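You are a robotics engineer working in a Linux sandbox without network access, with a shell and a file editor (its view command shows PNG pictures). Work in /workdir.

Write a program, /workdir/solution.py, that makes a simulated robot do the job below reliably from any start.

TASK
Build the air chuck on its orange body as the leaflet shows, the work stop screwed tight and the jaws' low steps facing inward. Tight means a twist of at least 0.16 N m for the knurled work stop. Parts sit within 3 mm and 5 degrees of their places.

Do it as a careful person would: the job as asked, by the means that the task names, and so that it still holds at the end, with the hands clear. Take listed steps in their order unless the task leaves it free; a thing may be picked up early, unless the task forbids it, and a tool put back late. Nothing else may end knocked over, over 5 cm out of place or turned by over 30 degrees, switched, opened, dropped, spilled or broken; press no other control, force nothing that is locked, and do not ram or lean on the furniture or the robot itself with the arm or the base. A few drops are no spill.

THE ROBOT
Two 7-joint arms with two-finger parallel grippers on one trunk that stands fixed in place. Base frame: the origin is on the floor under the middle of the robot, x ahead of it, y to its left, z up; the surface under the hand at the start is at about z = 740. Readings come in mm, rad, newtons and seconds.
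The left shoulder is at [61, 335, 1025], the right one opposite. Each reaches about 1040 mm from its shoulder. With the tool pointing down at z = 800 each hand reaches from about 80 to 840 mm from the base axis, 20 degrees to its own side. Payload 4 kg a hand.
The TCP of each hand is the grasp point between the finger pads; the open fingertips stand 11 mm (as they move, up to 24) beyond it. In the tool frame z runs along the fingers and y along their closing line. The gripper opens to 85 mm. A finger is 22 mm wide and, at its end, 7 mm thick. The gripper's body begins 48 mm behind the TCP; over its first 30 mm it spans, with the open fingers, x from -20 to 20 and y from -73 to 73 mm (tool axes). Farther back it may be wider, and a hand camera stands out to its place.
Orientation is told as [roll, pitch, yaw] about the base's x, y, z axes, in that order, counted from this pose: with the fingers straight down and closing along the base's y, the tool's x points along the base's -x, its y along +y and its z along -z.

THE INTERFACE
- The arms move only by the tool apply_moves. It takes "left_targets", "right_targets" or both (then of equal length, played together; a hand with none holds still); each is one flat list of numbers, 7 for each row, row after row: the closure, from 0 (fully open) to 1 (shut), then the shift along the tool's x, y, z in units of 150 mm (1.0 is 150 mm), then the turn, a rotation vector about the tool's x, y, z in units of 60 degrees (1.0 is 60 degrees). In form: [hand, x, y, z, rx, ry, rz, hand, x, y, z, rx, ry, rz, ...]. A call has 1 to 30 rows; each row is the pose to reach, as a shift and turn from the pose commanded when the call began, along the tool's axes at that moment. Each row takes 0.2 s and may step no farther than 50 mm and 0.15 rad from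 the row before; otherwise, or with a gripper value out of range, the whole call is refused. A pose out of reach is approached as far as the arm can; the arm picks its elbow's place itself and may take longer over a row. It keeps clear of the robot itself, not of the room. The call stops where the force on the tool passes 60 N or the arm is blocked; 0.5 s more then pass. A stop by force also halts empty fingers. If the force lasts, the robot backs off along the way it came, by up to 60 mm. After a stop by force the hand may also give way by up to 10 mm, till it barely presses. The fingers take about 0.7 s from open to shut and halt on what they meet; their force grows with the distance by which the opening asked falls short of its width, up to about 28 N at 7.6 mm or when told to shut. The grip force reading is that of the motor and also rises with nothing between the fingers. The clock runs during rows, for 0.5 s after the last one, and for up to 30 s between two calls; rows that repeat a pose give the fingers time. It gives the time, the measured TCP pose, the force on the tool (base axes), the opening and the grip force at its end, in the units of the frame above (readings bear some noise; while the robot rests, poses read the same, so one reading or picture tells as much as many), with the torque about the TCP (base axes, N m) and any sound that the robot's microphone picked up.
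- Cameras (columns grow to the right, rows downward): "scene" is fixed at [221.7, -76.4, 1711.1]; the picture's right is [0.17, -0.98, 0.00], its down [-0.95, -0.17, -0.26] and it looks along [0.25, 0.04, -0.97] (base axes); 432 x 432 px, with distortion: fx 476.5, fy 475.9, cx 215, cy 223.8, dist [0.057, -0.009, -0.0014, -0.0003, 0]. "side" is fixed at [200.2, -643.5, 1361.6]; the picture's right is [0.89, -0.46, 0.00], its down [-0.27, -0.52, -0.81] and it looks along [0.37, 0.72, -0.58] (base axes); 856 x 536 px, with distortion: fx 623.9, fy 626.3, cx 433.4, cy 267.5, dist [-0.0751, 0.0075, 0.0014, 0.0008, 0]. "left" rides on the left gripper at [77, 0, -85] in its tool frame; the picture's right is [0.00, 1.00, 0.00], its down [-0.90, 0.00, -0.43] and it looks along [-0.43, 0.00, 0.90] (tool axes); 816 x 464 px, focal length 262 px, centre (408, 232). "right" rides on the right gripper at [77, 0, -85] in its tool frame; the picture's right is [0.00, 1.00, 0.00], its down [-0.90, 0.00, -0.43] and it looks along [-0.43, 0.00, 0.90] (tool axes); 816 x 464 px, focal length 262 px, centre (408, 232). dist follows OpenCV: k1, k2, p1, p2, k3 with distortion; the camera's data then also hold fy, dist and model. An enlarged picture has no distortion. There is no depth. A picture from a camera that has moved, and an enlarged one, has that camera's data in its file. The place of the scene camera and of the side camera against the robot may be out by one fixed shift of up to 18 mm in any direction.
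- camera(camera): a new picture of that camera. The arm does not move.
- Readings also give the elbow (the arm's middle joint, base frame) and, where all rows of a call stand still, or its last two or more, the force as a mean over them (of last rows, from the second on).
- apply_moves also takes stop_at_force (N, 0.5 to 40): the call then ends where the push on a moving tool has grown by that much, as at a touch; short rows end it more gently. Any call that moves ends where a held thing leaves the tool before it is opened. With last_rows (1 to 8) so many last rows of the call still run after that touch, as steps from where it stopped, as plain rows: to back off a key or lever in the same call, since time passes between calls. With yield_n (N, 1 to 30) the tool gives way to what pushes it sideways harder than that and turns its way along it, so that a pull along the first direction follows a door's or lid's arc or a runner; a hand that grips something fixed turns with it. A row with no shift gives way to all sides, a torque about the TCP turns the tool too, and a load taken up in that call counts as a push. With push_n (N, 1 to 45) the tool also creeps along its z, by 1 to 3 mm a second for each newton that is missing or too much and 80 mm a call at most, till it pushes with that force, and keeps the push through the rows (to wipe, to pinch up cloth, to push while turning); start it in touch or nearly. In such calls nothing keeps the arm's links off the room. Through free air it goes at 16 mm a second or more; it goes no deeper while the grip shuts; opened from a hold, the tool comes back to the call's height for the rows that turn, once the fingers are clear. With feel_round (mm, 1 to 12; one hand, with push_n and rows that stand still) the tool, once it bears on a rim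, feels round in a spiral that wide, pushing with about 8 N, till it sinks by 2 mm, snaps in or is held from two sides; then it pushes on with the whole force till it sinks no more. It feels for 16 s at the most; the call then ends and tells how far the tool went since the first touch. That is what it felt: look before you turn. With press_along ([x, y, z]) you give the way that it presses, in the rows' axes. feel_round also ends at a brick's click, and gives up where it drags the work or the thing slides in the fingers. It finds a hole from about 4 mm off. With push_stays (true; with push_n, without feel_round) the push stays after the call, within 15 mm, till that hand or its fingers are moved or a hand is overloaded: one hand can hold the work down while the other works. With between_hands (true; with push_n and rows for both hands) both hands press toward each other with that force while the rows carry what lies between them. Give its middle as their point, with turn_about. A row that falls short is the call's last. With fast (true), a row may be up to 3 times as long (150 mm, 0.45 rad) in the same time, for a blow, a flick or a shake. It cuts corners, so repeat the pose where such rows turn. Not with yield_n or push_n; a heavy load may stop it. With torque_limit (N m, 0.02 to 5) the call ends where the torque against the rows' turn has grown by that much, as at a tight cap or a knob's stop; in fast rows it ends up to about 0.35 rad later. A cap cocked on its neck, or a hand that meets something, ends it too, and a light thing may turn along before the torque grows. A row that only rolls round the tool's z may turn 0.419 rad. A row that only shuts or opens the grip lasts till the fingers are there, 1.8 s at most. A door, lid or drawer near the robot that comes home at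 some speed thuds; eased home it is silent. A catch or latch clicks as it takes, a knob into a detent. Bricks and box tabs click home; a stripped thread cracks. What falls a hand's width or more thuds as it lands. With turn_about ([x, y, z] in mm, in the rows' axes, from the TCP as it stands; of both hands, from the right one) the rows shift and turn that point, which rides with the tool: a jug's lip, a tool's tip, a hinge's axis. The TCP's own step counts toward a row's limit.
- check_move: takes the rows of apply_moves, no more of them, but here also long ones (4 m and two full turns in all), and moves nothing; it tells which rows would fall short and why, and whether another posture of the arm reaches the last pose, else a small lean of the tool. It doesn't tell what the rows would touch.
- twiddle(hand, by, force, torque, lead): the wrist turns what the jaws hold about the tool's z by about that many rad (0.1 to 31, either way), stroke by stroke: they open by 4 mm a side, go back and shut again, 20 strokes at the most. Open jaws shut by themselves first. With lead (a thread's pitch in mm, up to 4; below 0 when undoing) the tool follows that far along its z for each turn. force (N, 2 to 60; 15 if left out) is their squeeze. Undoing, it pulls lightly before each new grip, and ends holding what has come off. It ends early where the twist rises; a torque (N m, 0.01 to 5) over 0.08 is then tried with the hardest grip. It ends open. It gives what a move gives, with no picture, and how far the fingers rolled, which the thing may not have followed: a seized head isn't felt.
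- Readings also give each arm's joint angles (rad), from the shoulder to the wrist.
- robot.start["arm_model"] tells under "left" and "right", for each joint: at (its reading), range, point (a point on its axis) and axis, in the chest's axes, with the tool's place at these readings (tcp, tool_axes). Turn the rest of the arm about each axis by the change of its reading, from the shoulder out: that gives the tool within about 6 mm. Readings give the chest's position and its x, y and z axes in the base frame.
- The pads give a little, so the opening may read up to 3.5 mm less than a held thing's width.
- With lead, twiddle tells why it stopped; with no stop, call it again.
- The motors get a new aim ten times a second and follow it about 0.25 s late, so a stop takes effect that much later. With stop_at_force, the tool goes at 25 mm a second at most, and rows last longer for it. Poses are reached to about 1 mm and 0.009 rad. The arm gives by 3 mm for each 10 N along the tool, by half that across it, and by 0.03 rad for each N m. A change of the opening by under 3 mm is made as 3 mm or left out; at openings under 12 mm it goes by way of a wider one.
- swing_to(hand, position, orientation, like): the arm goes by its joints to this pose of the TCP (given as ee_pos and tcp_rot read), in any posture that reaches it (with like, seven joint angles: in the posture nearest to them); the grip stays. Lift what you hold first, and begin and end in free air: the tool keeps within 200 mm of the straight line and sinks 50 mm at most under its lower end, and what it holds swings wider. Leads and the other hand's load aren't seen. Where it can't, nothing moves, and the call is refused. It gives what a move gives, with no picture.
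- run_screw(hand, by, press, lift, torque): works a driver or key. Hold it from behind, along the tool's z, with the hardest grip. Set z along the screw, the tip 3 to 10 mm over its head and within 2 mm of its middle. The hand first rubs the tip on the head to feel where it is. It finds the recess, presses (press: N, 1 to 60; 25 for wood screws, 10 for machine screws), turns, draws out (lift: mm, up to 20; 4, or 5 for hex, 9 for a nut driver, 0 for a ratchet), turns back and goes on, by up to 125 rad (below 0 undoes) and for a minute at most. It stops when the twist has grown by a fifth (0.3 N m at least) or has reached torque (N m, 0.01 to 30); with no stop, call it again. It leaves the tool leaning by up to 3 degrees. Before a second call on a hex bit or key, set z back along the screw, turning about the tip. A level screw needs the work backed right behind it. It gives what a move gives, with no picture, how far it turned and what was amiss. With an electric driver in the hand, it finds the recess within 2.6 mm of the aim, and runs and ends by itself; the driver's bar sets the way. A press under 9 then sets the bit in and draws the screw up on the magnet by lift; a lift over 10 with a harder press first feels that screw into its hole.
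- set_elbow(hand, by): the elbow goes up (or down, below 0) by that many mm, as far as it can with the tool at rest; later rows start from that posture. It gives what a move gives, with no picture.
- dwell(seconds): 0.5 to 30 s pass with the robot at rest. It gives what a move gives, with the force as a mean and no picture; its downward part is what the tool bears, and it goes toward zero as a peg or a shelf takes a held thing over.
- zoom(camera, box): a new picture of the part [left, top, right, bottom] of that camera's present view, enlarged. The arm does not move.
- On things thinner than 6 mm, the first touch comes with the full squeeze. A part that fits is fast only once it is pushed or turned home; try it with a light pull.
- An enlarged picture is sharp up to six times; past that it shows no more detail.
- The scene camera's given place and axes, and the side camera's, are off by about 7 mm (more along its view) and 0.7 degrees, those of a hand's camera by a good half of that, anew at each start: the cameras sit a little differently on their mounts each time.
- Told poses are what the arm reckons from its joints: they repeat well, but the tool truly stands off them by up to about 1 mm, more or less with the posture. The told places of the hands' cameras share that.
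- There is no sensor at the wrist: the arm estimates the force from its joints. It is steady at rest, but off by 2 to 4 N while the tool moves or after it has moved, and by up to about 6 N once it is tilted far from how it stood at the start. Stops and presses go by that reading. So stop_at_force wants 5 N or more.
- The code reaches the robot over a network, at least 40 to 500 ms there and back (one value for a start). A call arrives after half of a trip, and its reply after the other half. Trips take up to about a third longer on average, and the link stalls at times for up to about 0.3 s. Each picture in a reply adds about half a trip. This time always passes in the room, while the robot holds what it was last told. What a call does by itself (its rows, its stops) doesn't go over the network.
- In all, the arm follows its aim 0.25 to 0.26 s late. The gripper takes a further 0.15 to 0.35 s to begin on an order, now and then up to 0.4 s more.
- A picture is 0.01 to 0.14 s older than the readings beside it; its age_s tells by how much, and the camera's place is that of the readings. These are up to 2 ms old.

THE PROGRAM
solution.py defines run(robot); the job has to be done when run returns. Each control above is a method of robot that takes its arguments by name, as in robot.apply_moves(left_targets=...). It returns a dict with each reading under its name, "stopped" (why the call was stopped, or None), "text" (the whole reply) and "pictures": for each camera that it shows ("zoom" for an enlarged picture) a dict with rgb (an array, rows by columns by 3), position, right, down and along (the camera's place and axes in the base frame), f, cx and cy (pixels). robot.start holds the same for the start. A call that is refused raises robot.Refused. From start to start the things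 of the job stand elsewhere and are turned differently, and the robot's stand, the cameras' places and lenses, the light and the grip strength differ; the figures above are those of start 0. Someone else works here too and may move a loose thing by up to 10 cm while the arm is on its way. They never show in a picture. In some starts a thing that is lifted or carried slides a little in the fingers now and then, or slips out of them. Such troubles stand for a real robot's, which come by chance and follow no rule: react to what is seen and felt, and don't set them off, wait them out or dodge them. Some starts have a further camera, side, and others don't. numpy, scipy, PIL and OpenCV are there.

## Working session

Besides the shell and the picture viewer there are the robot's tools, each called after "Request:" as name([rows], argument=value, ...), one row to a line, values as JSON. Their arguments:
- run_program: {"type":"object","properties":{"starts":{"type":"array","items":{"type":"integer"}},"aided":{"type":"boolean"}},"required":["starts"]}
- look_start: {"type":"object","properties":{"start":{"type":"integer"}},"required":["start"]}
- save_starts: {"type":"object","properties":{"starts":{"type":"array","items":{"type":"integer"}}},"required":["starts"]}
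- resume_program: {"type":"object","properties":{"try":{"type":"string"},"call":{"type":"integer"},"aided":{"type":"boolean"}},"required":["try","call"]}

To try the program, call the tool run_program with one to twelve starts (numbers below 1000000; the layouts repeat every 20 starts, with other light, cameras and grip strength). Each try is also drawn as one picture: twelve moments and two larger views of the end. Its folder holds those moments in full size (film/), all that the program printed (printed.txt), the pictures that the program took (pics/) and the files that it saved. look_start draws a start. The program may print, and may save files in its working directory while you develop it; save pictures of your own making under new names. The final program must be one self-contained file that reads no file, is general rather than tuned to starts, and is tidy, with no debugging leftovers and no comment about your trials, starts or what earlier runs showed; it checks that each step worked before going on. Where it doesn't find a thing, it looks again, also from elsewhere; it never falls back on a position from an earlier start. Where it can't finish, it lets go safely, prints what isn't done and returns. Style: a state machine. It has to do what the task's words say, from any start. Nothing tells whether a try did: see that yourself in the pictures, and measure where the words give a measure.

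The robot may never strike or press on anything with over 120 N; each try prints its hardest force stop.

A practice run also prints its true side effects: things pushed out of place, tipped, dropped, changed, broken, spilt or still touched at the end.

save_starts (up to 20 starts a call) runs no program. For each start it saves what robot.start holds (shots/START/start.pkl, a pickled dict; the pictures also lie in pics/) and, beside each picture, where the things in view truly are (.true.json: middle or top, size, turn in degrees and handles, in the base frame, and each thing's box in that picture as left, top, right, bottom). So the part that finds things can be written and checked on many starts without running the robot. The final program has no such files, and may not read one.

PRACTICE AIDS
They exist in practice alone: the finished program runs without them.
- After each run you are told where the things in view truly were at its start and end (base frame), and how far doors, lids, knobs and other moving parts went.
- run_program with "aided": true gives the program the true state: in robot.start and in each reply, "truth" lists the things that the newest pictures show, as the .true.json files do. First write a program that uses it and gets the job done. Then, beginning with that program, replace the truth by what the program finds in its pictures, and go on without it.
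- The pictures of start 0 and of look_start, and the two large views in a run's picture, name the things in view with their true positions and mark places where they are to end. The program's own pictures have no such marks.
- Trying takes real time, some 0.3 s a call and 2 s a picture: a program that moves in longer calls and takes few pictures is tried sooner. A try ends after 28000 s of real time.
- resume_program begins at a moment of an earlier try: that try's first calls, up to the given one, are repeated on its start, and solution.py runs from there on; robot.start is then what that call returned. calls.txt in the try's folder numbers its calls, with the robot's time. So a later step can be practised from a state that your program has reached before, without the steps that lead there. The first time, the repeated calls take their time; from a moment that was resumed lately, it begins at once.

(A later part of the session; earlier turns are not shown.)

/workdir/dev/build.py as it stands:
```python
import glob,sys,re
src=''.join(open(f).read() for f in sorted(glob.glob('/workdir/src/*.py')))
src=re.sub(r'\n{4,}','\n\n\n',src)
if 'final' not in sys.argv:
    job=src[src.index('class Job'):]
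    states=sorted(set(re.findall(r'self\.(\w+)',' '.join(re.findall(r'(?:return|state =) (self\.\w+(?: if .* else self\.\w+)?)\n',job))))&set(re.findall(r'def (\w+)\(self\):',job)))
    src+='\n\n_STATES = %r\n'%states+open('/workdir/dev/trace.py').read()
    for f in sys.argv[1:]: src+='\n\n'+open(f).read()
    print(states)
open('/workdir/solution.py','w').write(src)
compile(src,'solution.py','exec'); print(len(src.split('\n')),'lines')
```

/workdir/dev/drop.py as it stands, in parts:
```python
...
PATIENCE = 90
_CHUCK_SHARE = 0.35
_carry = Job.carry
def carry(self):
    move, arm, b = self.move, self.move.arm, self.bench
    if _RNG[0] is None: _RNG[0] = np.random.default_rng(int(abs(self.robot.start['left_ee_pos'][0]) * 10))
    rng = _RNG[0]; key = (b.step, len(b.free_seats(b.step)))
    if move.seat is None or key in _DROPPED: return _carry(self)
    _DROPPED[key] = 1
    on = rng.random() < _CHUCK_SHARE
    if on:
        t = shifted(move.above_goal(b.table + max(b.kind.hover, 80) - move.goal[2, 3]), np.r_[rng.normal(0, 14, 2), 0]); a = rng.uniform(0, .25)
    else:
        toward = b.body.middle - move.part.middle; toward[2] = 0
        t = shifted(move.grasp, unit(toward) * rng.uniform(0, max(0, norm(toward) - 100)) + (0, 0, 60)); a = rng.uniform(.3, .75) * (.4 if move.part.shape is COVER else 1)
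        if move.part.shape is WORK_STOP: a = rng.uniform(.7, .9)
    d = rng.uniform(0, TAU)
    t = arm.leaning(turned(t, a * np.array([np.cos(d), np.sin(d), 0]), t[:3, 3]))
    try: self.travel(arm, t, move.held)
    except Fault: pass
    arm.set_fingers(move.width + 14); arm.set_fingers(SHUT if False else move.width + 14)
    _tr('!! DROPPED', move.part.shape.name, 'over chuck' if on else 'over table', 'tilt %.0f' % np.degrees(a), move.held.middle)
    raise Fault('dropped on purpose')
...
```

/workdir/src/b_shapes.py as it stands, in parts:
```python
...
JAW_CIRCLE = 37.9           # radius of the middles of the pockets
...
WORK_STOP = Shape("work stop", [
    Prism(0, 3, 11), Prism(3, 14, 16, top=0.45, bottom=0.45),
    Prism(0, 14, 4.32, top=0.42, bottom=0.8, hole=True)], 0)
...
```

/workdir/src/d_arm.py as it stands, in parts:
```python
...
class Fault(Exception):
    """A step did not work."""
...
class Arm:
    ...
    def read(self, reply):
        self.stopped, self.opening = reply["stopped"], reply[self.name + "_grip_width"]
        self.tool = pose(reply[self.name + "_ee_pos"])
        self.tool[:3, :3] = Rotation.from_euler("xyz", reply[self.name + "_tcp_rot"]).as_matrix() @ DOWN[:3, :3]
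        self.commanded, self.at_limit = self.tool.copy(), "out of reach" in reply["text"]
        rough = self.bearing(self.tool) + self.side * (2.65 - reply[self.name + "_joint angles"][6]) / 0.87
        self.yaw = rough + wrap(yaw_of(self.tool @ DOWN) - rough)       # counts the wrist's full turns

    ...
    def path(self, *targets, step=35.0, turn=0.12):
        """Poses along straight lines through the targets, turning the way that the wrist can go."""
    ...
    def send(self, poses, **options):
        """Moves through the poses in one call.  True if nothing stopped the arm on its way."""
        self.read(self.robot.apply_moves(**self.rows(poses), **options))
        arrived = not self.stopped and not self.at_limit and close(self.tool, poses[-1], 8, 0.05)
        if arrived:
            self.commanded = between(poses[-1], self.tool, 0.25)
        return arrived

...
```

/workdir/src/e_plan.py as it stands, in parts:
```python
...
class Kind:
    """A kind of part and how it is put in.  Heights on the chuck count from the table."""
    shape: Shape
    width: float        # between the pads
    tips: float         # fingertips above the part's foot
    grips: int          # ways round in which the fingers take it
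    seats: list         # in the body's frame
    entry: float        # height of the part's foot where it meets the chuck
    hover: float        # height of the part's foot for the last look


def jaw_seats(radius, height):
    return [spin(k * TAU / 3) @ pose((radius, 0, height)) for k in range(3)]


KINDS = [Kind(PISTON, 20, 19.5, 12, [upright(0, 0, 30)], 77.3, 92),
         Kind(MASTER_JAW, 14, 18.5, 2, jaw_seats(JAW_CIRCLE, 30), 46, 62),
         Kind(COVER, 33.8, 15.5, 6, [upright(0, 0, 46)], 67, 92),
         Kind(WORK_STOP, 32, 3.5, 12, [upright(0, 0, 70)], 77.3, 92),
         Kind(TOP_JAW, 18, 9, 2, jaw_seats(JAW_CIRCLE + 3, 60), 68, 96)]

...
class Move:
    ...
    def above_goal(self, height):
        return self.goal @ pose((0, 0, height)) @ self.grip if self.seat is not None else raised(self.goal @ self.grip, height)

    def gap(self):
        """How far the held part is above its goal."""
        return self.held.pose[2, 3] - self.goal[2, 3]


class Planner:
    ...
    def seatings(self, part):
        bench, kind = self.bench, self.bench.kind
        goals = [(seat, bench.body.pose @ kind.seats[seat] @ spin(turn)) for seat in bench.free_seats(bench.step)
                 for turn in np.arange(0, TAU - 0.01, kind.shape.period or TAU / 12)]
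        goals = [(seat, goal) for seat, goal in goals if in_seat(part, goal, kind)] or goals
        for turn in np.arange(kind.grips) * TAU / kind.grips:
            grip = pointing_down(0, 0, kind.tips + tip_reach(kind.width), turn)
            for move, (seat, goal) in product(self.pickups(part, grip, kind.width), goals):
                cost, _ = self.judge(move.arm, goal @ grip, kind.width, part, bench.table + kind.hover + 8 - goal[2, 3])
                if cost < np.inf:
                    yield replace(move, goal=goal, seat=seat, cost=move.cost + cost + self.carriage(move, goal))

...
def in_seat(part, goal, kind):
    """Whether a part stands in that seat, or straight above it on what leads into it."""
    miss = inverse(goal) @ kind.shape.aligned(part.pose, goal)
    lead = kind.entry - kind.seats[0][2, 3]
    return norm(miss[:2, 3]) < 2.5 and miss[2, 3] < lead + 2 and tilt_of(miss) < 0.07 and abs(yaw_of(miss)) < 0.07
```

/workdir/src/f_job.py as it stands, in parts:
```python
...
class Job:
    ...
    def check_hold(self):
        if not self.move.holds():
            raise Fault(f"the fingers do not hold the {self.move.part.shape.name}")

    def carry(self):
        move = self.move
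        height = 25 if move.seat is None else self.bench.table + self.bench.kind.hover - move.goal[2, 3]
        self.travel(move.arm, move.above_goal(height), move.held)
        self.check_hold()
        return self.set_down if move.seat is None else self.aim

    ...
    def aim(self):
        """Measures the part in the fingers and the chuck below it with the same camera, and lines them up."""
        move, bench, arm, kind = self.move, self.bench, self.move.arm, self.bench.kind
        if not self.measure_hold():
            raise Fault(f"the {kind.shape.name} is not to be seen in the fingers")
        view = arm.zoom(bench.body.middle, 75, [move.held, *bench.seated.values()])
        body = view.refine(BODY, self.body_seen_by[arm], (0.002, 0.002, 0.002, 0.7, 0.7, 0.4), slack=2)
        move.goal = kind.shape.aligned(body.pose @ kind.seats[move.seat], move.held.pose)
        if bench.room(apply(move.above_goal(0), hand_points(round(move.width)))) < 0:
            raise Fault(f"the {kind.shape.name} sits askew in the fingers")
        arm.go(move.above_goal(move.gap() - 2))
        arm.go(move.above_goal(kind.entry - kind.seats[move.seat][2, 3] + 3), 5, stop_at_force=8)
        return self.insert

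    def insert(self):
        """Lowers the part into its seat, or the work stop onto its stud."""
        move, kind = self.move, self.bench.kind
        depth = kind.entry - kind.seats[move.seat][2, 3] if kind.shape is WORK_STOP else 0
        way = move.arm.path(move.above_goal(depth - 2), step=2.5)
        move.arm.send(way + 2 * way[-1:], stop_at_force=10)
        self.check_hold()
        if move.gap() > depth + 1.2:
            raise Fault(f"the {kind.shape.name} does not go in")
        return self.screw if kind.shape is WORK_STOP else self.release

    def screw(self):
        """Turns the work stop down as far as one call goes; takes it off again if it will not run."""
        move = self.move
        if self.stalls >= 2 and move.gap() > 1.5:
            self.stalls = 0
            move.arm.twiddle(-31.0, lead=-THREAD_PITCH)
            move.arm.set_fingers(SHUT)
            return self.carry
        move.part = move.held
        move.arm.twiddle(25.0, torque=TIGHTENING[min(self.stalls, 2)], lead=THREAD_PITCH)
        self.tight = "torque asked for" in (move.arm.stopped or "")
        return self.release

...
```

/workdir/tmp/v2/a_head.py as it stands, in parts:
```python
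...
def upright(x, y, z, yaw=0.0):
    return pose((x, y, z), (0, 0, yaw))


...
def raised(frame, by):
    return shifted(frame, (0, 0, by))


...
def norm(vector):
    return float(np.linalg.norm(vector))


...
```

```bash
cd /workdir && python3 - <<'E'
s=open('src/f_job.py').read()
a=s.index('    def insert(self):'); b=s.index('    def screw(self):')
s=s[:a]+'''    def insert(self):
        """Lowers the part into its seat, or the work stop onto its stud.  A chamfer may halt the first push."""
        move, arm, kind = self.move, self.move.arm, self.bench.kind
        depth = kind.lead if kind.shape is WORK_STOP else 0
        target = move.above_goal(depth - 2)
        for _ in range(2):
            way = arm.path(target, step=2.5)
            arm.send(way + 2 * way[-1:], stop_at_force=10)
            self.check_hold()
            if move.gap() < depth + 2:
                return self.screw if kind.shape is WORK_STOP else self.release
            target = raised(arm.commanded, depth - 2 - move.gap())
        raise Fault(f"the {kind.shape.name} does not go in")

'''+s[b:]
s=s.replace('kind.entry - kind.seats[move.seat][2, 3] + 3','kind.lead + 3')
open('src/f_job.py','w').write(s)
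def sub(f,a,b):
    s=open(f).read(); assert s.count(a)==1,(f,a,s.count(a)); open(f,'w').write(s.replace(a,b))
sub('src/e_plan.py','''    entry: float        # height of the part's foot where it meets the chuck
    hover: float        # height of the part's foot for the last look
''','''    lead: float         # how far above its seat the part meets the chuck
    hover: float        # how far above its seat it waits for the last look
''')
sub('src/e_plan.py','"""A kind of part and how it is put in.  Heights on the chuck count from the table."""','"""A kind of part and how it is put in."""')
sub('src/e_plan.py','''[upright(0, 0, 30)], 77.3, 92)''','''[upright(0, 0, 30)], 47.3, 62)''')
sub('src/e_plan.py','''jaw_seats(JAW_CIRCLE, 30), 46, 62)''','''jaw_seats(JAW_CIRCLE, 30), 16, 32)''')
sub('src/e_plan.py','''[upright(0, 0, 46)], 67, 92)''','''[upright(0, 0, 46)], 21, 46)''')
sub('src/e_plan.py','''[upright(0, 0, 70)], 77.3, 92)''','''[upright(0, 0, 70)], 7.3, 22)''')
sub('src/e_plan.py','''60), 68, 96)]''','''60), 8, 36)]''')
sub('src/e_plan.py','part, bench.table + kind.hover + 8 - goal[2, 3])','part, kind.hover + 8)')
sub('src/e_plan.py','''    lead = kind.entry - kind.seats[0][2, 3]
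    return norm(miss[:2, 3]) < 2.5 and miss[2, 3] < lead + 2''','''    return norm(miss[:2, 3]) < 2.5 and miss[2, 3] < kind.lead + 2''')
sub('src/f_job.py','self.bench.table + self.bench.kind.hover - move.goal[2, 3]','self.bench.kind.hover')
sub('dev/drop.py','move.above_goal(b.table + max(b.kind.hover, 80) - move.goal[2, 3])','move.above_goal(max(b.kind.hover, b.table + 80 - move.goal[2, 3]))')
sub('dev/drop.py','_CHUCK_SHARE = 0.35','_CHUCK_SHARE = 0.6')
E
grep -n "entry" src/*; python3 dev/build.py dev/drop.py
```

```text
['aim', 'calibrate', 'carry', 'check', 'choose', 'find_body', 'finish', 'give_up', 'insert', 'inspect', 'level', 'pick', 'recover', 'release', 'screw', 'set_down', 'survey']
1628 lines
```

Request:
run_program(starts=[2,4,13,14,15,16], aided=true)

```text
start 2: the program ran to its end; ended at 5800 s after 1209 calls; force stops 0; side effects: ck master2 on the floor; picture: runs/014_start2/film.png
truly, at the start (base frame, mm): chuck piston middle [435.0, 238.0, 759.0], turned -9.0 degrees; chuck cover middle [626.0, 219.0, 752.0], turned 154.0 degrees; master jaw middle [506.0, -120.0, 759.0], turned -96.0 degrees; stepped top jaw middle [545.0, -185.0, 760.0], turned 161.0 degrees; master jaw middle [491.0, -71.0, 759.0], turned 157.0 degrees; stepped top jaw middle [589.0, -347.0, 760.0], turned 8.0 degrees; master jaw middle [469.0, 30.0, 759.0], turned -53.0 degrees; stepped top jaw middle [700.0, -61.0, 760.0], turned -164.0 degrees; knurled work stop middle [431.0, 86.0, 747.0], turned 97.0 degrees; soft jaw pack middle [465.0, 422.0, 750.0], turned -4.0 degrees; brown sample mailer right inner wall middle [450.0, 521.0, 741.0], turned to 0.0 degrees (shut 90.0, open 0.0); brown sample mailer right wall top middle [450.0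, 554.0, 741.0], turned to 0.0 degrees (shut 90.0, open 0.0); brown sample mailer right outer wall middle [450.0, 588.0, 741.0], turned to -0.0 degrees (shut 90.0, open 0.0)
truly, at the end (base frame, mm): chuck piston middle [585.0, -20.0, 788.0], turned 90.0 degrees; chuck cover middle [627.0, 219.0, 752.0], turned 154.0 degrees; master jaw middle [566.0, -53.0, 789.0], turned -120.0 degrees; stepped top jaw middle [545.0, -185.0, 760.0], turned 161.0 degrees; master jaw middle [623.0, -20.0, 789.0], turned 0.0 degrees; stepped top jaw middle [589.0, -347.0, 760.0], turned 8.0 degrees; master jaw middle [900.0, 257.0, 10.0], turned 149.0 degrees; stepped top jaw middle [700.0, -61.0, 760.0], turned -164.0 degrees; knurled work stop middle [431.0, 86.0, 747.0], turned 97.0 degrees; orange plug middle [445.0, -558.0, 748.0], turned 0.0 degrees; green plug middle [493.0, -558.0, 748.0], turned 0.0 degrees; blue plug middle [541.0, -558.0, 748.0], turned 0.0 degrees; soft jaw pack middle [465.0, 422.0, 750.0], turned -4.0 degrees; air chuck leaflet middle [854.0, 7.0, 873.0], turned -95.0 degrees
truly, parts that move: brown sample mailer right inner wall turns from 90 (shut) to 0 (open) degrees: 0 at the start, 0 to 0 on the way, 0 at the end; brown sample mailer right wall top turns from 90 (shut) to 0 (open) degrees: 0 at the start, 0 to 0 on the way, 0 at the end; brown sample mailer right outer wall turns from 90 (shut) to 0 (open) degrees: -0 at the start, -0 to -0 on the way, -0 at the end; brown sample mailer right front ear turns from 90 (shut) to 0 (open) degrees: -0 at the start, -0 to -0 on the way, -0 at the end; brown sample mailer right back ear turns from 90 (shut) to 0 (open) degrees: 0 at the start, 0 to 0 on the way, 0 at the end; brown sample mailer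 right lid wing turns from 90 (shut) to 0 (open) degrees: 0 at the start, 0 to 0 on the way, 0 at the end
Setback in pick: the piston is no longer where it was
Setback in carry: dropped on purpose
Setback in carry: dropped on purpose
Setback in carry: dropped on purpose
Setback in pick: the master jaw is no longer where it was
Setback in pick: the master jaw is no longer where it was
Setback in pick: the master jaw is no longer where it was
Setback in survey: no master jaw is to be seen
Setback in pick: the master jaw is no longer where it was
Setback in pick: the master jaw is no longer where it was
Setback in pick: the master jaw is no longer where it was
Setback in pick: the master jaw is no longer where it was
Setback in survey: no master jaw is to be seen
Setback in pick: the master jaw is no longer where it was
Setback in pick: the master jaw is no longer where it was
Setback in pick: the master jaw is no longer where it was
Setback in survey: no master jaw is to be seen
Not done. Still to be put in or made fast: 1 x master jaw, 1 x cover, 1 x work stop, 3 x top jaw

start 4: the program ran to its end; ended at 1429 s after 583 calls; force stops 0; side effects: none; picture: runs/014_start4/film.png
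truly, at the start (base frame, mm): chuck piston middle [513.0, -138.0, 759.0], turned 179.0 degrees; chuck cover middle [425.0, 200.0, 752.0], turned -88.0 degrees; master jaw middle [531.0, -189.0, 759.0], turned -74.0 degrees; stepped top jaw middle [452.0, -90.0, 760.0], turned 53.0 degrees; master jaw middle [591.0, -77.0, 759.0], turned -22.0 degrees; stepped top jaw middle [355.0, 24.0, 760.0], turned 33.0 degrees; master jaw middle [309.0, -195.0, 759.0], turned -133.0 degrees; stepped top jaw middle [571.0, -297.0, 760.0], turned 89.0 degrees; knurled work stop middle [560.0, 149.0, 747.0], turned 96.0 degrees; air chuck leaflet middle [749.0, 40.0, 873.0], turned -86.0 degrees; blue plug middle [441.0, -507.0, 748.0], turned 0.0 degrees; green plug middle [393.0, -507.0, 748.0], turned 0.0 degrees; orange plug middle [345.0, -507.0, 748.0], turned 0.0 degrees
truly, at the end (base frame, mm): chuck piston middle [485.0, 30.0, 788.0], turned 0.0 degrees; chuck cover middle [486.0, 31.0, 798.0], turned -90.0 degrees; master jaw middle [466.0, 63.0, 789.0], turned -60.0 degrees; stepped top jaw middle [527.0, 30.0, 820.0], turned 0.0 degrees; master jaw middle [523.0, 30.0, 789.0], turned 0.0 degrees; stepped top jaw middle [465.0, 65.0, 820.0], turned 120.0 degrees; master jaw middle [466.0, -3.0, 789.0], turned -120.0 degrees; stepped top jaw middle [465.0, -5.0, 820.0], turned -120.0 degrees; knurled work stop middle [485.0, 30.0, 817.0], turned 127.0 degrees; soft jaw pack middle [365.0, 472.0, 750.0], turned -4.0 degrees; brown sample mailer right inner wall middle [350.0, 571.0, 741.0], turned to 0.0 degrees (shut 90.0, open 0.0); green plug middle [393.0, -507.0, 748.0], turned 0.0 degrees; blue plug middle [441.0, -507.0, 748.0], turned 0.0 degrees; orange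 plug middle [345.0, -507.0, 748.0], turned 0.0 degrees; brown sample mailer right wall top middle [350.0, 604.0, 741.0], turned to 0.0 degrees (shut 90.0, open 0.0); brown sample mailer right outer wall middle [350.0, 638.0, 741.0], turned to -0.0 degrees (shut 90.0, open 0.0)
truly, parts that move: brown sample mailer right inner wall turns from 90 (shut) to 0 (open) degrees: 0 at the start, 0 to 0 on the way, 0 at the end; brown sample mailer right wall top turns from 90 (shut) to 0 (open) degrees: 0 at the start, 0 to 0 on the way, 0 at the end; brown sample mailer right outer wall turns from 90 (shut) to 0 (open) degrees: -0 at the start, -0 to -0 on the way, -0 at the end; brown sample mailer right back ear turns from 90 (shut) to 0 (open) degrees: 0 at the start, 0 to 0 on the way, 0 at the end; brown sample mailer right front ear turns from 90 (shut) to 0 (open) degrees: -0 at the start, -0 to -0 on the way, -0 at the end; brown sample mailer right lid wing turns from 90 (shut) to 0 (open) degrees: 0 at the start, 0 to 0 on the way, 0 at the end
Setback in carry: dropped on purpose
Setback in carry: dropped on purpose
Setback in carry: dropped on purpose
Setback in carry: dropped on purpose
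Setback in carry: dropped on purpose
Setback in carry: dropped on purpose
Setback in carry: dropped on purpose
Setback in carry: dropped on purpose
Setback in carry: dropped on purpose
Setback in finish: the right arm stopped short: out of reach
The chuck is built: all parts are in their places and the work stop is tight.

start 13: the program ran to its end; ended at 1261 s after 492 calls; force stops 0; side effects: none; picture: runs/014_start13/film.png
truly, at the start (base frame, mm): chuck piston middle [414.0, 139.0, 759.0], turned -10.0 degrees; chuck cover middle [448.0, -4.0, 752.0], turned -76.0 degrees; master jaw middle [666.0, -125.0, 759.0], turned -52.0 degrees; stepped top jaw middle [588.0, -158.0, 760.0], turned -59.0 degrees; master jaw middle [725.0, -306.0, 759.0], turned -138.0 degrees; stepped top jaw middle [592.0, -235.0, 760.0], turned 7.0 degrees; master jaw middle [632.0, 118.0, 759.0], turned 81.0 degrees; stepped top jaw middle [705.0, -222.0, 760.0], turned 115.0 degrees; knurled work stop middle [590.0, 229.0, 747.0], turned 125.0 degrees; air chuck leaflet middle [836.0, -23.0, 873.0], turned -90.0 degrees; soft jaw pack middle [465.0, 422.0, 750.0], turned -4.0 degrees
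truly, at the end (base frame, mm): chuck piston middle [585.0, -20.0, 788.0], turned -30.0 degrees; chuck cover middle [585.0, -20.0, 798.0], turned -90.0 degrees; master jaw middle [566.0, 13.0, 789.0], turned -60.0 degrees; stepped top jaw middle [565.0, -55.0, 820.0], turned -120.0 degrees; master jaw middle [623.0, -20.0, 789.0], turned 180.0 degrees; stepped top jaw middle [627.0, -20.0, 820.0], turned 0.0 degrees; master jaw middle [566.0, -53.0, 789.0], turned 60.0 degrees; stepped top jaw middle [565.0, 15.0, 820.0], turned 120.0 degrees; knurled work stop middle [585.0, -20.0, 817.0], turned -43.0 degrees; soft jaw pack middle [465.0, 422.0, 750.0], turned -4.0 degrees; brown sample mailer right inner wall middle [450.0, 521.0, 741.0], turned to 0.0 degrees (shut 90.0, open 0.0); orange plug middle [445.0, -558.0, 748.0], turned 0.0 degrees; brown sample mailer right wall top middle [450.0, 554.0, 741.0], turned to 0.0 degrees (shut 90.0, open 0.0); green plug middle [493.0, -558.0, 748.0], turned 0.0 degrees; brown sample mailer right outer wall middle [450.0, 588.0, 741.0], turned to -0.0 degrees (shut 90.0, open 0.0); brown sample mailer right front ear middle [364.0, 597.0, 741.0], turned to -0.0 degrees (shut 90.0, open 0.0)
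truly, parts that move: brown sample mailer right inner wall turns from 90 (shut) to 0 (open) degrees: 0 at the start, 0 to 0 on the way, 0 at the end; brown sample mailer right wall top turns from 90 (shut) to 0 (open) degrees: 0 at the start, 0 to 0 on the way, 0 at the end; brown sample mailer right outer wall turns from 90 (shut) to 0 (open) degrees: -0 at the start, -0 to -0 on the way, -0 at the end; brown sample mailer right front ear turns from 90 (shut) to 0 (open) degrees: -0 at the start, -0 to -0 on the way, -0 at the end; brown sample mailer right back ear turns from 90 (shut) to 0 (open) degrees: 0 at the start, 0 to 0 on the way, 0 at the end; brown sample mailer right lid wing turns from 90 (shut) to 0 (open) degrees: 0 at the start, 0 to 0 on the way, 0 at the end
Setback in carry: dropped on purpose
Setback in carry: dropped on purpose
Setback in carry: dropped on purpose
Setback in carry: dropped on purpose
Setback in carry: dropped on purpose
Setback in carry: the right arm stopped short: stopped in row 4 (right hand): the held thing left the tool; the commanded pose is now the measured one
Setback in carry: dropped on purpose
Setback in carry: dropped on purpose
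Setback in carry: dropped on purpose
Setback in carry: dropped on purpose
The chuck is built: all parts are in their places and the work stop is tight.

start 14: the program ran to its end; ended at 2720 s after 701 calls; force stops 0; side effects: none; picture: runs/014_start14/film.png
truly, at the start (base frame, mm): chuck piston middle [430.0, 238.0, 759.0], turned 167.0 degrees; chuck cover middle [530.0, 313.0, 752.0], turned 171.0 degrees; master jaw middle [461.0, -159.0, 759.0], turned -74.0 degrees; stepped top jaw middle [473.0, 167.0, 760.0], turned 82.0 degrees; master jaw middle [614.0, -109.0, 759.0], turned -49.0 degrees; stepped top jaw middle [397.0, -35.0, 760.0], turned -114.0 degrees; master jaw middle [543.0, -109.0, 759.0], turned 94.0 degrees; stepped top jaw middle [634.0, -36.0, 760.0], turned -103.0 degrees; knurled work stop middle [667.0, 31.0, 747.0], turned 3.0 degrees; blue plug middle [491.0, -458.0, 748.0], turned 0.0 degrees; green plug middle [443.0, -458.0, 748.0], turned 0.0 degrees; orange plug middle [395.0, -458.0, 748.0], turned 0.0 degrees
truly, at the end (base frame, mm): chuck piston middle [535.0, 80.0, 788.0], turned 176.0 degrees; chuck cover middle [535.0, 80.0, 798.0], turned 150.0 degrees; master jaw middle [516.0, 47.0, 789.0], turned -120.0 degrees; stepped top jaw middle [515.0, 115.0, 820.0], turned 120.0 degrees; master jaw middle [573.0, 80.0, 789.0], turned 0.0 degrees; stepped top jaw middle [515.0, 44.0, 820.0], turned -120.0 degrees; master jaw middle [516.0, 112.0, 789.0], turned 120.0 degrees; stepped top jaw middle [576.0, 80.0, 820.0], turned 0.0 degrees; knurled work stop middle [535.0, 80.0, 817.0], turned 112.0 degrees; orange plug middle [395.0, -458.0, 748.0], turned 0.0 degrees; green plug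 middle [443.0, -458.0, 748.0], turned 0.0 degrees; blue plug middle [491.0, -458.0, 748.0], turned 0.0 degrees; soft jaw pack middle [415.0, 522.0, 750.0], turned -4.0 degrees; brown sample mailer right inner wall middle [400.0, 621.0, 741.0], turned to 0.0 degrees (shut 90.0, open 0.0); brown sample mailer right wall top middle [400.0, 654.0, 741.0], turned to 0.0 degrees (shut 90.0, open 0.0); brown sample mailer right outer wall middle [400.0, 688.0, 741.0], turned to -0.0 degrees (shut 90.0, open 0.0)
truly, parts that move: brown sample mailer right inner wall turns from 90 (shut) to 0 (open) degrees: 0 at the start, 0 to 0 on the way, 0 at the end; brown sample mailer right wall top turns from 90 (shut) to 0 (open) degrees: 0 at the start, 0 to 0 on the way, 0 at the end; brown sample mailer right outer wall turns from 90 (shut) to 0 (open) degrees: -0 at the start, -0 to -0 on the way, -0 at the end; brown sample mailer right front ear turns from 90 (shut) to 0 (open) degrees: -0 at the start, -0 to -0 on the way, -0 at the end; brown sample mailer right back ear turns from 90 (shut) to 0 (open) degrees: 0 at the start, 0 to 0 on the way, 0 at the end
Setback in carry: dropped on purpose
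Setback in carry: dropped on purpose
Setback in pick: the master jaw lies otherwise than it seemed
Setback in carry: the right arm stopped short: stopped in row 4 (right hand): the held thing left the tool; the commanded pose is now the measured one
Setback in carry: dropped on purpose
Setback in pick: the master jaw is no longer where it was
Setback in pick: the master jaw is no longer where it was
Setback in pick: the right arm stopped short: stopped in row 15 (right hand): the force on the tool changed by as much as was asked; the commanded pose now lies on the row's line, as far along as the tool got
Setback in carry: dropped on purpose
Setback in carry: the left arm stopped short: stopped in row 5 (left hand): the held thing left the tool; the commanded pose is now the measured one
Setback in insert: the master jaw does not go in
Setback in carry: dropped on purpose
Setback in carry: dropped on purpose
Setback in carry: dropped on purpose
Setback in carry: dropped on purpose
Setback in carry: dropped on purpose
The chuck is built: all parts are in their places and the work stop is tight.

start 15: the program ran to its end; ended at 1274 s after 496 calls; force stops 0; side effects: none; picture: runs/014_start15/film.png
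truly, at the start (base frame, mm): chuck piston middle [410.0, 45.0, 759.0], turned -78.0 degrees; chuck cover middle [598.0, 98.0, 752.0], turned -142.0 degrees; master jaw middle [477.0, 88.0, 759.0], turned 116.0 degrees; stepped top jaw middle [455.0, -129.0, 760.0], turned -31.0 degrees; master jaw middle [602.0, -140.0, 759.0], turned 94.0 degrees; stepped top jaw middle [643.0, -191.0, 760.0], turned 1.0 degrees; master jaw middle [517.0, -104.0, 759.0], turned -174.0 degrees; stepped top jaw middle [620.0, -315.0, 760.0], turned 35.0 degrees; knurled work stop middle [473.0, -222.0, 747.0], turned 19.0 degrees; air chuck leaflet middle [804.0, -20.0, 873.0], turned -90.0 degrees; blue plug middle [491.0, -557.0, 748.0], turned 0.0 degrees; soft jaw pack middle [415.0, 422.0, 750.0], turned -4.0 degrees; green plug middle [443.0, -557.0, 748.0], turned 0.0 degrees; orange plug middle [395.0, -557.0, 748.0], turned 0.0 degrees
truly, at the end (base frame, mm): chuck piston middle [535.0, -20.0, 788.0], turned -82.0 degrees; chuck cover middle [536.0, -20.0, 798.0], turned -90.0 degrees; master jaw middle [516.0, 13.0, 789.0], turned 120.0 degrees; stepped top jaw middle [515.0, 16.0, 820.0], turned 120.0 degrees; master jaw middle [516.0, -53.0, 789.0], turned 60.0 degrees; stepped top jaw middle [576.0, -20.0, 820.0], turned 0.0 degrees; master jaw middle [573.0, -20.0, 789.0], turned 180.0 degrees; stepped top jaw middle [515.0, -55.0, 820.0], turned -120.0 degrees; knurled work stop middle [535.0, -20.0, 817.0], turned -159.0 degrees; soft jaw pack middle [415.0, 422.0, 750.0], turned -4.0 degrees; brown sample mailer right inner wall middle [400.0, 521.0, 741.0], turned to 0.0 degrees (shut 90.0, open 0.0); orange plug middle [395.0, -557.0, 748.0], turned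 0.0 degrees; green plug middle [443.0, -557.0, 748.0], turned 0.0 degrees; brown sample mailer right wall top middle [400.0, 554.0, 741.0], turned to 0.0 degrees (shut 90.0, open 0.0); blue plug middle [491.0, -557.0, 748.0], turned 0.0 degrees; brown sample mailer right outer wall middle [400.0, 588.0, 741.0], turned to -0.0 degrees (shut 90.0, open 0.0)
truly, parts that move: brown sample mailer right inner wall turns from 90 (shut) to 0 (open) degrees: 0 at the start, 0 to 0 on the way, 0 at the end; brown sample mailer right wall top turns from 90 (shut) to 0 (open) degrees: 0 at the start, 0 to 0 on the way, 0 at the end; brown sample mailer right outer wall turns from 90 (shut) to 0 (open) degrees: -0 at the start, -0 to -0 on the way, -0 at the end; brown sample mailer right back ear turns from 90 (shut) to 0 (open) degrees: 0 at the start, 0 to 0 on the way, 0 at the end; brown sample mailer right lid wing turns from 90 (shut) to 0 (open) degrees: 0 at the start, 0 to 0 on the way, 0 at the end; brown sample mailer right front ear turns from 90 (shut) to 0 (open) degrees: -0 at the start, -0 to -0 on the way, -0 at the end
Setback in carry: dropped on purpose
Setback in carry: dropped on purpose
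Setback in carry: dropped on purpose
Setback in carry: dropped on purpose
Setback in carry: dropped on purpose
Setback in carry: dropped on purpose
Setback in carry: dropped on purpose
Setback in carry: dropped on purpose
Setback in carry: dropped on purpose
The chuck is built: all parts are in their places and the work stop is tight.

start 16: the program ran to its end; ended at 1698 s after 604 calls; force stops 0; side effects: none; picture: runs/014_start16/film.png
truly, at the start (base frame, mm): chuck piston middle [416.0, 71.0, 759.0], turned -74.0 degrees; chuck cover middle [623.0, 293.0, 752.0], turned -2.0 degrees; master jaw middle [446.0, -99.0, 759.0], turned 93.0 degrees; stepped top jaw middle [684.0, -211.0, 760.0], turned 64.0 degrees; master jaw middle [650.0, -48.0, 759.0], turned 167.0 degrees; stepped top jaw middle [586.0, -203.0, 760.0], turned 179.0 degrees; master jaw middle [670.0, 33.0, 759.0], turned 91.0 degrees; stepped top jaw middle [573.0, -51.0, 760.0], turned 21.0 degrees; knurled work stop middle [419.0, 306.0, 747.0], turned 176.0 degrees; soft jaw pack middle [415.0, 522.0, 750.0], turned -4.0 degrees; air chuck leaflet middle [810.0, 40.0, 873.0], turned -92.0 degrees; blue plug middle [491.0, -457.0, 748.0], turned 0.0 degrees; green plug middle [443.0, -457.0, 748.0], turned 0.0 degrees; orange plug middle [395.0, -457.0, 748.0], turned 0.0 degrees
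truly, at the end (base frame, mm): chuck piston middle [535.0, 80.0, 788.0], turned 144.0 degrees; chuck cover middle [535.0, 80.0, 798.0], turned -90.0 degrees; master jaw middle [516.0, 47.0, 789.0], turned 60.0 degrees; stepped top jaw middle [576.0, 80.0, 820.0], turned 0.0 degrees; master jaw middle [573.0, 80.0, 789.0], turned 180.0 degrees; stepped top jaw middle [514.0, 116.0, 820.0], turned 120.0 degrees; master jaw middle [516.0, 113.0, 789.0], turned 120.0 degrees; stepped top jaw middle [515.0, 44.0, 820.0], turned -120.0 degrees; knurled work stop middle [535.0, 80.0, 817.0], turned -132.0 degrees; orange plug middle [395.0, -457.0, 748.0], turned 0.0 degrees; green plug middle [443.0, -457.0, 748.0], turned 0.0 degrees; blue plug middle [491.0, -457.0, 748.0], turned 0.0 degrees; soft jaw pack middle [415.0, 522.0, 750.0], turned -4.0 degrees; brown sample mailer right inner wall middle [400.0, 621.0, 741.0], turned to 0.0 degrees (shut 90.0, open 0.0); brown sample mailer right wall top middle [400.0, 654.0, 741.0], turned to 0.0 degrees (shut 90.0, open 0.0); brown sample mailer right outer wall middle [400.0, 688.0, 741.0], turned to -0.0 degrees (shut 90.0, open 0.0)
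truly, parts that move: brown sample mailer right inner wall turns from 90 (shut) to 0 (open) degrees: 0 at the start, 0 to 0 on the way, 0 at the end; brown sample mailer right wall top turns from 90 (shut) to 0 (open) degrees: 0 at the start, 0 to 0 on the way, 0 at the end; brown sample mailer right outer wall turns from 90 (shut) to 0 (open) degrees: -0 at the start, -0 to -0 on the way, -0 at the end; brown sample mailer right front ear turns from 90 (shut) to 0 (open) degrees: -0 at the start, -0 to -0 on the way, -0 at the end; brown sample mailer right back ear turns from 90 (shut) to 0 (open) degrees: 0 at the start, 0 to 0 on the way, 0 at the end; brown sample mailer right lid wing turns from 90 (shut) to 0 (open) degrees: 0 at the start, 0 to 0 on the way, 0 at the end
Setback in carry: dropped on purpose
Setback in carry: dropped on purpose
Setback in carry: dropped on purpose
Setback in carry: dropped on purpose
Setback in carry: dropped on purpose
Setback in carry: dropped on purpose
Setback in carry: dropped on purpose
Setback in carry: dropped on purpose
Setback in set_down: the left arm stopped short: out of reach
Setback in recover: the left arm stopped short: out of reach
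Setback in carry: dropped on purpose
Setback in inspect: the top jaw is not to be seen in its place
The chuck is built: all parts are in their places and the work stop is tight.
```

```bash
cd /workdir; python3 dev/s.py 014_start2 | cut -c1-130 | head -16; grep -n "DROPPED" runs/014_start2/trace.txt | tail -1; n=$(grep -n "DROPPED" runs/014_start2/trace.txt | tail -1 | cut -d: -f1); sed -n "$((n-8)),$((n+6))p" runs/014_start2/trace.txt | cut -c1-200 | sed 's/q567 \[[^]]*\]//'; grep -B2 "no longer" runs/014_start2/trace.txt | grep "#" | cut -c1-100 | awk 'NR%2==0'
```

```text
014_start2 FAIL cpu 4507 gaps -0.4..0.0 miss 0.7 ['pick#27 piston 0.01', 'pick#90 master jaw 0.21', 'pick#90 master jaw 0.20', 'pi
  !! Setback in pick: the piston is no longer where it was [left piston 0]
  !! DROPPED piston over table tilt 30 [496.   169.6  821.62] [right piston 0]
  !! Setback in carry: dropped on purpose [right piston 0]
  !!   truth chuck piston [556.0, 258.0, 756.0] tilt 90 yaw -70.0 [right piston 0]
    pick left piston None cost 4.7 margin 2.0 w 20 slants 38 52
    pick ['heard: thud, thud, thud, thud']
  !! DROPPED master jaw over table tilt 33 [457.34  26.89 822.25] [right master jaw 1]
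  !! Setback in carry: dropped on purpose [right master jaw 1]
  !!   truth master jaw [900.0, 257.0, 10.0] tilt 90 yaw 149.0 [right master jaw 1]
  !!   truth master jaw [900.0, 257.0, 10.0] tilt 90 yaw 149.0 [right master jaw 1]
  !!   truth master jaw [900.0, 257.0, 10.0] tilt 90 yaw 149.0 [right master jaw 1]
  !!   truth master jaw [900.0, 257.0, 10.0] tilt 90 yaw 149.0 [right master jaw 1]
  !!   truth master jaw [900.0, 257.0, 10.0] tilt 90 yaw 149.0 [right master jaw 1]
  !!   truth master jaw [900.0, 257.0, 10.0] tilt 90 yaw 149.0 [right master jaw 1]
  !!   truth master jaw [900.0, 257.0, 10.0] tilt 90 yaw 149.0 [right master jaw 1]
470:!! DROPPED master jaw over table tilt 30 [489.46 -62.85 820.96]
   l t571.6 [492.1 -71.2 818.4] yaw2.754 lean [-2.  1.] w 25.7 0.1 F [0.6, -0.7, -0.7]  
   l t574.1 [491.9 -71.2 783.4] yaw2.754 lean [-2.  1.] w 25.7 0.0 F [-0.2, -0.7, 0.0]  
   l t575.4 [491.9 -71.1 783.6] yaw2.754 lean [-2.  1.] w 13.9 42.3 F [-0.3, -0.4, 0.0]  
   l t577.5 [491.1 -70.8 873.5] yaw2.756 lean [-2.  1.] w 13.9 41.6 F [-0.2, -0.6, -2.0]  
   l t579.3 [495.1 -69.3 873.3] yaw2.751 lean [245. 242.] w 13.9 41.4 F [2.0, -1.3, -2.5]  
   l t581.6 [495.5 -69.  843.4] yaw2.752 lean [262. 257.] w 13.9 42.0 F [0.7, -1.2, -1.9]  
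   l t582.9 [495.6 -69.1 843.7] yaw2.752 lean [262. 257.] w 27.9 0.1 F [0.3, -1.3, -1.0]  
   l t583.8 [495.5 -69.  843.4] yaw2.752 lean [262. 257.] w 27.9 0.2 F [0.3, -1.2, -1.0]  
!! DROPPED master jaw over table tilt 30 [489.46 -62.85 820.96]
!! Setback in carry: dropped on purpose
== recover  cpu 278
   l t585.1 [495.5 -69.  843.4] yaw2.752 lean [262. 257.] w 34.1 0.1 F [0.3, -1.2, -0.9]  
   l t586.3 [499.6 -72.5 857.6] yaw2.752 lean [261. 256.] w 34.1 0.0 F [0.7, -0.5, -1.3]  
   l t587.6 [499.3 -72.6 864.5] yaw2.753 lean [239. 237.] w 34.1 0.0 F [0.9, -0.1, -0.9]  
   l t592.8 [ 500.1  -73.  1012.9] yaw0.451 lean [60. 64.] w 34.1 0.1 F [-0.2, -1.6, -2.0]  
      #90 master jaw 0.21 ev-68 [ 678.69 -509.57  751.48] yaw -32.1 tilt 82.3
      #158 master jaw 0.39 ev21 [558.31  18.03 781.85] yaw 134.8 tilt 100.8
      #163 master jaw 0.26 ev-29 [553.65  32.52 795.11] yaw -85.3 tilt 143.8
      #292 master jaw 0.23 ev-43 [569.34  17.88 792.05] yaw 126.6 tilt 99.6
      #297 master jaw 0.17 ev-58 [564.92  30.87 789.24] yaw -8.5 tilt 165.7
      #359 master jaw 0.23 ev-41 [578.37   5.73 793.65] yaw -61.2 tilt 95.0
      #426 master jaw 0.29 ev-14 [565.05  21.27 797.83] yaw -67.4 tilt 133.1
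      #560 master jaw 0.31 ev-11 [554.24  13.08 802.38] yaw -144.6 tilt 123.9
      #589 master jaw 0.27 ev-26 [ 659.46 -466.59  759.43] yaw -28.5 tilt 147.5
      #659 master jaw 0.41 ev31 [560.09  17.23 786.05] yaw 127.1 tilt 100.4
```

```bash
cd /workdir && grep -B5 -A3 "Setback in finish" runs/014_start4/trace.txt | cut -c1-290; echo; grep -B7 -A6 "Setback in set_down" runs/014_start16/trace.txt | cut -c1-290; echo; grep -B7 "Setback in inspect" runs/014_start16/trace.txt | cut -c1-200
```

```text
      #133 top jaw 0.91 ev369 [464.84  65.17 819.98] yaw 120.3 tilt 0.1
== finish  cpu 365
   r t1412.9 [ 449.5 -149.   993.7] yaw-6.641 lean [0. 1.] w 24.2 0.1 F [0.9, 1.3, 1.5] q567 [-3.02 -1.19 -0.91] 
   r t1417.9 [ 413.6 -328.4 1019.6] yaw-9.024 lean [3. 3.] w 24.2 0.1 F [1.7, 2.3, 1.6] q567 [-3.06 -1.21 -2.83] 
   r t1419.0 [ 409.  -352.2 1022.9] yaw-9.313 lean [3. 2.] w 24.2 0.0 F [0.6, 1.0, 1.1] q567 [-3.07 -1.22 -3.05] ['right hand out of reach, approached as far as the arm can: row 3 (row 3: joint 5, 7 at its end (1 is at the shoulder); short by 3.0 mm and 0.07 rad)']
!! Setback in finish: the right arm stopped short: out of reach
== recover  cpu 365
   r t1421.0 [ 409.5 -351.6 1053.2] yaw-9.313 lean [-5.  1.] w 24.2 0.0 F [2.3, 1.2, 0.6] q567 [-3.06 -1.32 -3.06] 
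== choose  cpu 365

   l t1108.3 [ 441.1 -124.2  794.5] yaw4.320 lean [-721.  304.] w 40.0 21.3 F [0.9, -0.8, 1.1] q567 [-0.43  0.61 -1.29] 
== set_down  cpu 221
      #113 top jaw 0.88 ev263 [ 434.49 -139.92  784.58] yaw 157.4 tilt 0.1
      hold True shift [-0.14 -0.12  0.21] turn [ 0.1  -0.03  0.02]
   l t1111.3 [ 441.8 -124.9  770.1] yaw4.317 lean [-724.  304.] w 40.0 21.0 F [-0.4, -1.1, 4.0] q567 [-0.43  0.58 -1.25] 
   l t1112.5 [ 441.6 -124.6  767.9] yaw4.317 lean [-726.  304.] w 46.4 0.0 F [0.7, -1.7, 0.0] q567 [-0.43  0.58 -1.25] 
   l t1115.1 [447.7 -96.9 810.4] yaw4.300 lean [-740.  329.] w 46.4 0.0 F [-6.5, -19.7, -3.8] q567 [-0.43  0.68 -1.24] 
!! Setback in set_down: the left arm stopped short: out of reach
== recover  cpu 221
   l t1117.3 [447.  -98.  810.4] yaw4.296 lean [-744.  333.] w 52.4 0.1 F [0.3, -0.3, 0.8] q567 [-0.43  0.68 -1.24] 
   l t1118.6 [442.9 -96.3 825.4] yaw4.289 lean [-732.  331.] w 52.4 0.1 F [-14.6, -30.7, 2.8] q567 [-0.43  0.7  -1.25] 
   l t1120.3 [461.6 -75.7 865.9] yaw4.318 lean [-728.  300.] w 52.4 0.0 F [1.2, -1.6, 0.3] q567 [-0.44  0.78 -1.3 ] 
!! Setback in recover: the left arm stopped short: out of reach
== recover  cpu 221

      #134 top jaw 0.93 ev380 [575.77  80.24 819.28] yaw -0.4 tilt 0.4
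== choose  cpu 403
== inspect  cpu 403
   r t1390.2 [576.2  80.  912.8] yaw-3.145 lean [-4. -7.] w 24.0 0.0 F [0.3, 0.2, 0.7] q567 [-0.79  1.57 -0.36] 
   r t1391.9 [535.9  79.5 968.5] yaw-3.107 lean [ 0. -2.] w 24.0 0.1 F [0.3, -0.7, 1.2] q567 [-0.75  1.63 -0.33] 
      #135 work stop 0.71 ev180 [535.07  79.68 817.54] yaw -120.5 tilt 0.2
      #136 top jaw 0.16 ev-141 [514.37  44.94 825.28] yaw -120.0 tilt 0.5
!! Setback in inspect: the top jaw is not to be seen in its place
```

```bash
cd /workdir && n=$(grep -n "thud" runs/014_start2/trace.txt | head -1 | cut -d: -f1); sed -n "$((n-14)),$((n+4))p" runs/014_start2/trace.txt | cut -c1-210; grep -n "master jaw 0.[6-9]" runs/014_start2/trace.txt | head -8 | cut -c1-110; ls runs/014_start2/film | head -20
```

```text
== pick ('right', 'master jaw', 1, 'cost 5.1 margin 6.0 w 14 slants 0 0') cpu 54
   l t222.5 [586.  -20.4 918.7] yaw4.714 lean [-2.  2.] w 25.7 0.2 F [0.7, -1.2, -1.4] q567 [-0.44  1.42 -1.93] 
   l t225.7 [ 399.4  399.2 1030.5] yaw3.691 lean [0. 4.] w 25.7 0.1 F [0.2, -0.2, -0.5] q567 [-0.07  1.24 -0.26] 
   r t230.8 [ 446.1 -104.8  891.1] yaw-3.021 lean [-4. -2.] w 26.0 0.1 F [1.1, -0.7, -3.9] q567 [ 0.15  0.91 -0.55] 
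   r t233.7 [466.8  28.7 825.6] yaw-4.068 lean [-4. -0.] w 26.0 0.0 F [0.3, -0.9, -1.5] q567 [-0.05  0.92 -1.61] 
   r t235.1 [467.8  29.1 818. ] yaw-4.068 lean [-4. -0.] w 26.0 0.0 F [1.4, -0.3, -0.6] q567 [-0.03  0.9  -1.62] 
      #40 master jaw 0.99 ev473 [469.43  29.51 758.48] yaw 126.8 tilt 0.1
      #40 master jaw 0.99 ev473 [469.43  29.51 758.48] yaw 126.8 tilt 0.1
   r t237.7 [469.7  28.9 818.1] yaw-4.068 lean [ 5. -1.] w 26.0 0.1 F [0.5, -0.6, -2.4] q567 [-0.03  0.9  -1.62] 
   r t240.4 [469.6  29.  782.6] yaw-4.068 lean [ 5. -1.] w 26.0 0.2 F [0.8, 1.1, -2.0] q567 [-0.04  0.82 -1.61] 
   r t241.6 [469.7  29.1 782.9] yaw-4.068 lean [ 5. -2.] w 13.9 41.9 F [0.9, 1.1, -2.0] q567 [-0.04  0.82 -1.61] 
   r t243.3 [469.9  29.6 836.2] yaw-4.068 lean [ 5. -1.] w 13.9 41.1 F [0.4, -0.5, -3.3] q567 [-0.04  0.94 -1.61] 
   r t245.4 [470.3  28.9 842.4] yaw-4.072 lean [-90. 572.] w 13.9 41.9 F [-0.6, -0.9, -3.1] q567 [-0.2   1.83 -1.53] 
   r t246.6 [470.4  29.  842.8] yaw-4.072 lean [-88. 570.] w 27.9 0.0 F [-0.6, -0.7, -1.9] q567 [-0.2   1.83 -1.53] 
   r t247.5 [470.3  28.9 842.4] yaw-4.072 lean [-88. 570.] w 27.9 0.1 F [-0.6, -0.7, -1.9] q567 [-0.2   1.83 -1.53] ['heard: thud, thud, thud, thud']
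!! DROPPED master jaw over table tilt 33 [457.34  26.89 822.25]
!! Setback in carry: dropped on purpose
== recover  cpu 55
   r t248.8 [470.3  28.9 842.5] yaw-4.072 lean [-88. 570.] w 34.1 0.1 F [-0.6, -0.7, -1.8] q567 [-0.2   1.83 -1.53] 
10:      #5 master jaw 0.94 ev458 [489.5  -71.71 758.46] yaw 157.7 tilt 0.3
14:      #6 master jaw 0.92 ev463 [467.23  28.64 758.13] yaw 126.8 tilt 0.2
18:      #7 master jaw 0.94 ev478 [ 503.69 -120.92  758.55] yaw 84.1 tilt 0.3
219:      #40 master jaw 0.99 ev473 [469.43  29.51 758.48] yaw 126.8 tilt 0.1
220:      #40 master jaw 0.99 ev473 [469.43  29.51 758.48] yaw 126.8 tilt 0.1
239:      #42 master jaw 0.95 ev499 [491.83 -70.69 759.27] yaw 157.6 tilt 0.1
242:      #42 master jaw 0.95 ev500 [491.83 -70.69 759.28] yaw 157.6 tilt 0.1
423:      #76 master jaw 0.80 ev66 [ 694.9  -507.65  749.21] yaw -28.8 tilt 80.9
00_0s.png
01_100s.png
02_205s.png
03_561s.png
04_892s.png
05_1381s.png
06_1919s.png
07_2802s.png
08_3281s.png
09_4096s.png
10_4807s.png
11_5800s.png
```

```bash
cd /workdir && n=$(grep -n "Setback in set_down" runs/014_start16/trace.txt | head -1 | cut -d: -f1); sed -n "$((n-24)),$((n-7))p;$((n+6)),$((n+14))p" runs/014_start16/trace.txt | cut -c1-170; grep -n "1115\.\|1118\." runs/014_start16/calls.txt | cut -c1-200; grep -n "t1108\|t1111\|t1112" runs/014_start16/calls.txt | head -3;  sed -n 3,5p runs/014_start16/calls.txt | cut -c1-200
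```

```text
      #111 top jaw 0.88 ev247 [ 479.14 -110.33  772.53] yaw 113.1 tilt 90.8
      hold True shift [-0.81  0.04  1.1 ] turn [0.02 0.68 0.04]
   l t1081.5 [ 490.1 -106.6  768.6] yaw3.529 lean [-8.  9.] w 40.0 20.6 F [-0.7, -0.8, -0.5] q567 [ 0.04  0.98 -1.2 ] 
   l t1082.8 [ 490.  -106.3  768.2] yaw3.530 lean [-1. 17.] w 46.4 0.1 F [0.0, -0.9, -0.8] q567 [ 0.04  0.99 -1.2 ] 
   l t1084.8 [ 490.7 -105.8  818. ] yaw3.530 lean [-3. 16.] w 46.4 0.1 F [0.0, 0.2, -1.0] q567 [ 0.04  1.09 -1.19] 
== choose  cpu 215
      can_pass left True slants 0.79 0.79 [ 441.44 -124.45  769.68]
== pick ('left', 'top jaw', None, 'cost 3.4 margin 6.0 w 40 slants 45 45') cpu 219
   l t1089.5 [ 471.6 -113.   818. ] yaw3.538 lean [-0.  0.] w 52.4 0.1 F [0.7, -0.4, -1.0] q567 [ 0.04  1.05 -1.24] 
      #112 top jaw 0.87 ev364 [ 480.53 -110.15  749.16] yaw 111.9 tilt 89.8
      #112 top jaw 0.87 ev364 [ 480.53 -110.15  749.16] yaw 111.9 tilt 89.8
   l t1094.8 [ 429.7 -130.8  811. ] yaw3.528 lean [ 293. -727.] w 52.4 0.1 F [-0.1, 1.2, -0.8] q567 [ 0.51  0.89 -1.99] 
   l t1098.4 [ 471.8 -113.8  765.7] yaw3.528 lean [ 294. -727.] w 52.4 0.1 F [-0.3, 1.3, 0.3] q567 [ 0.52  0.77 -2.  ] 
   l t1100.4 [ 471.7 -113.8  765.7] yaw3.526 lean [ 293. -727.] w 40.0 20.9 F [-0.1, 0.9, 0.2] q567 [ 0.52  0.77 -2.  ] 
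== carry  cpu 221
   l t1102.0 [ 472.  -113.5  821.7] yaw3.528 lean [ 294. -725.] w 40.0 20.6 F [0.0, 2.0, -0.5] q567 [ 0.52  0.84 -1.93] 
   l t1106.0 [ 441.8 -125.3  826.4] yaw4.321 lean [-723.  303.] w 40.0 20.4 F [0.0, -0.7, 0.1] q567 [-0.43  0.66 -1.33] 
   l t1108.3 [ 441.1 -124.2  794.5] yaw4.320 lean [-721.  304.] w 40.0 21.3 F [0.9, -0.8, 1.1] q567 [-0.43  0.61 -1.29] 
== recover  cpu 221
== choose  cpu 221
== survey  cpu 221
!!   truth stepped top jaw [331.0, 134.0, 761.0] tilt 84 yaw -140.0
      #115 cover 0.15 ev-488 [ 143.08 -408.72  751.96] yaw 105.2 tilt 0.0
   l t1124.6 [461.6 -75.9 920.1] yaw4.318 lean [-728.  300.] w 52.4 0.1 F [1.0, -1.4, -0.3] q567 [-0.45  0.88 -1.36] 
   l t1127.9 [ 398.6  399.3 1031.2] yaw3.691 lean [4. 3.] w 52.4 0.1 F [-0.3, -0.6, -1.7] q567 [ 0.07  1.24 -0.43] 
   r t1131.7 [ 590.  -149.4 1050.2] yaw-0.063 lean [0. 2.] w 46.4 0.0 F [1.1, -0.5, -0.7] q567 [-0.02  1.55  2.77] 
!!   truth stepped top jaw [337.0, 138.0, 749.0] tilt 90 yaw -135.0
458:458 1115.1 s apply_moves
460:460 1118.6 s apply_moves
3 1.1 s camera
4 1.5 s zoom
5 2.3 s camera
```

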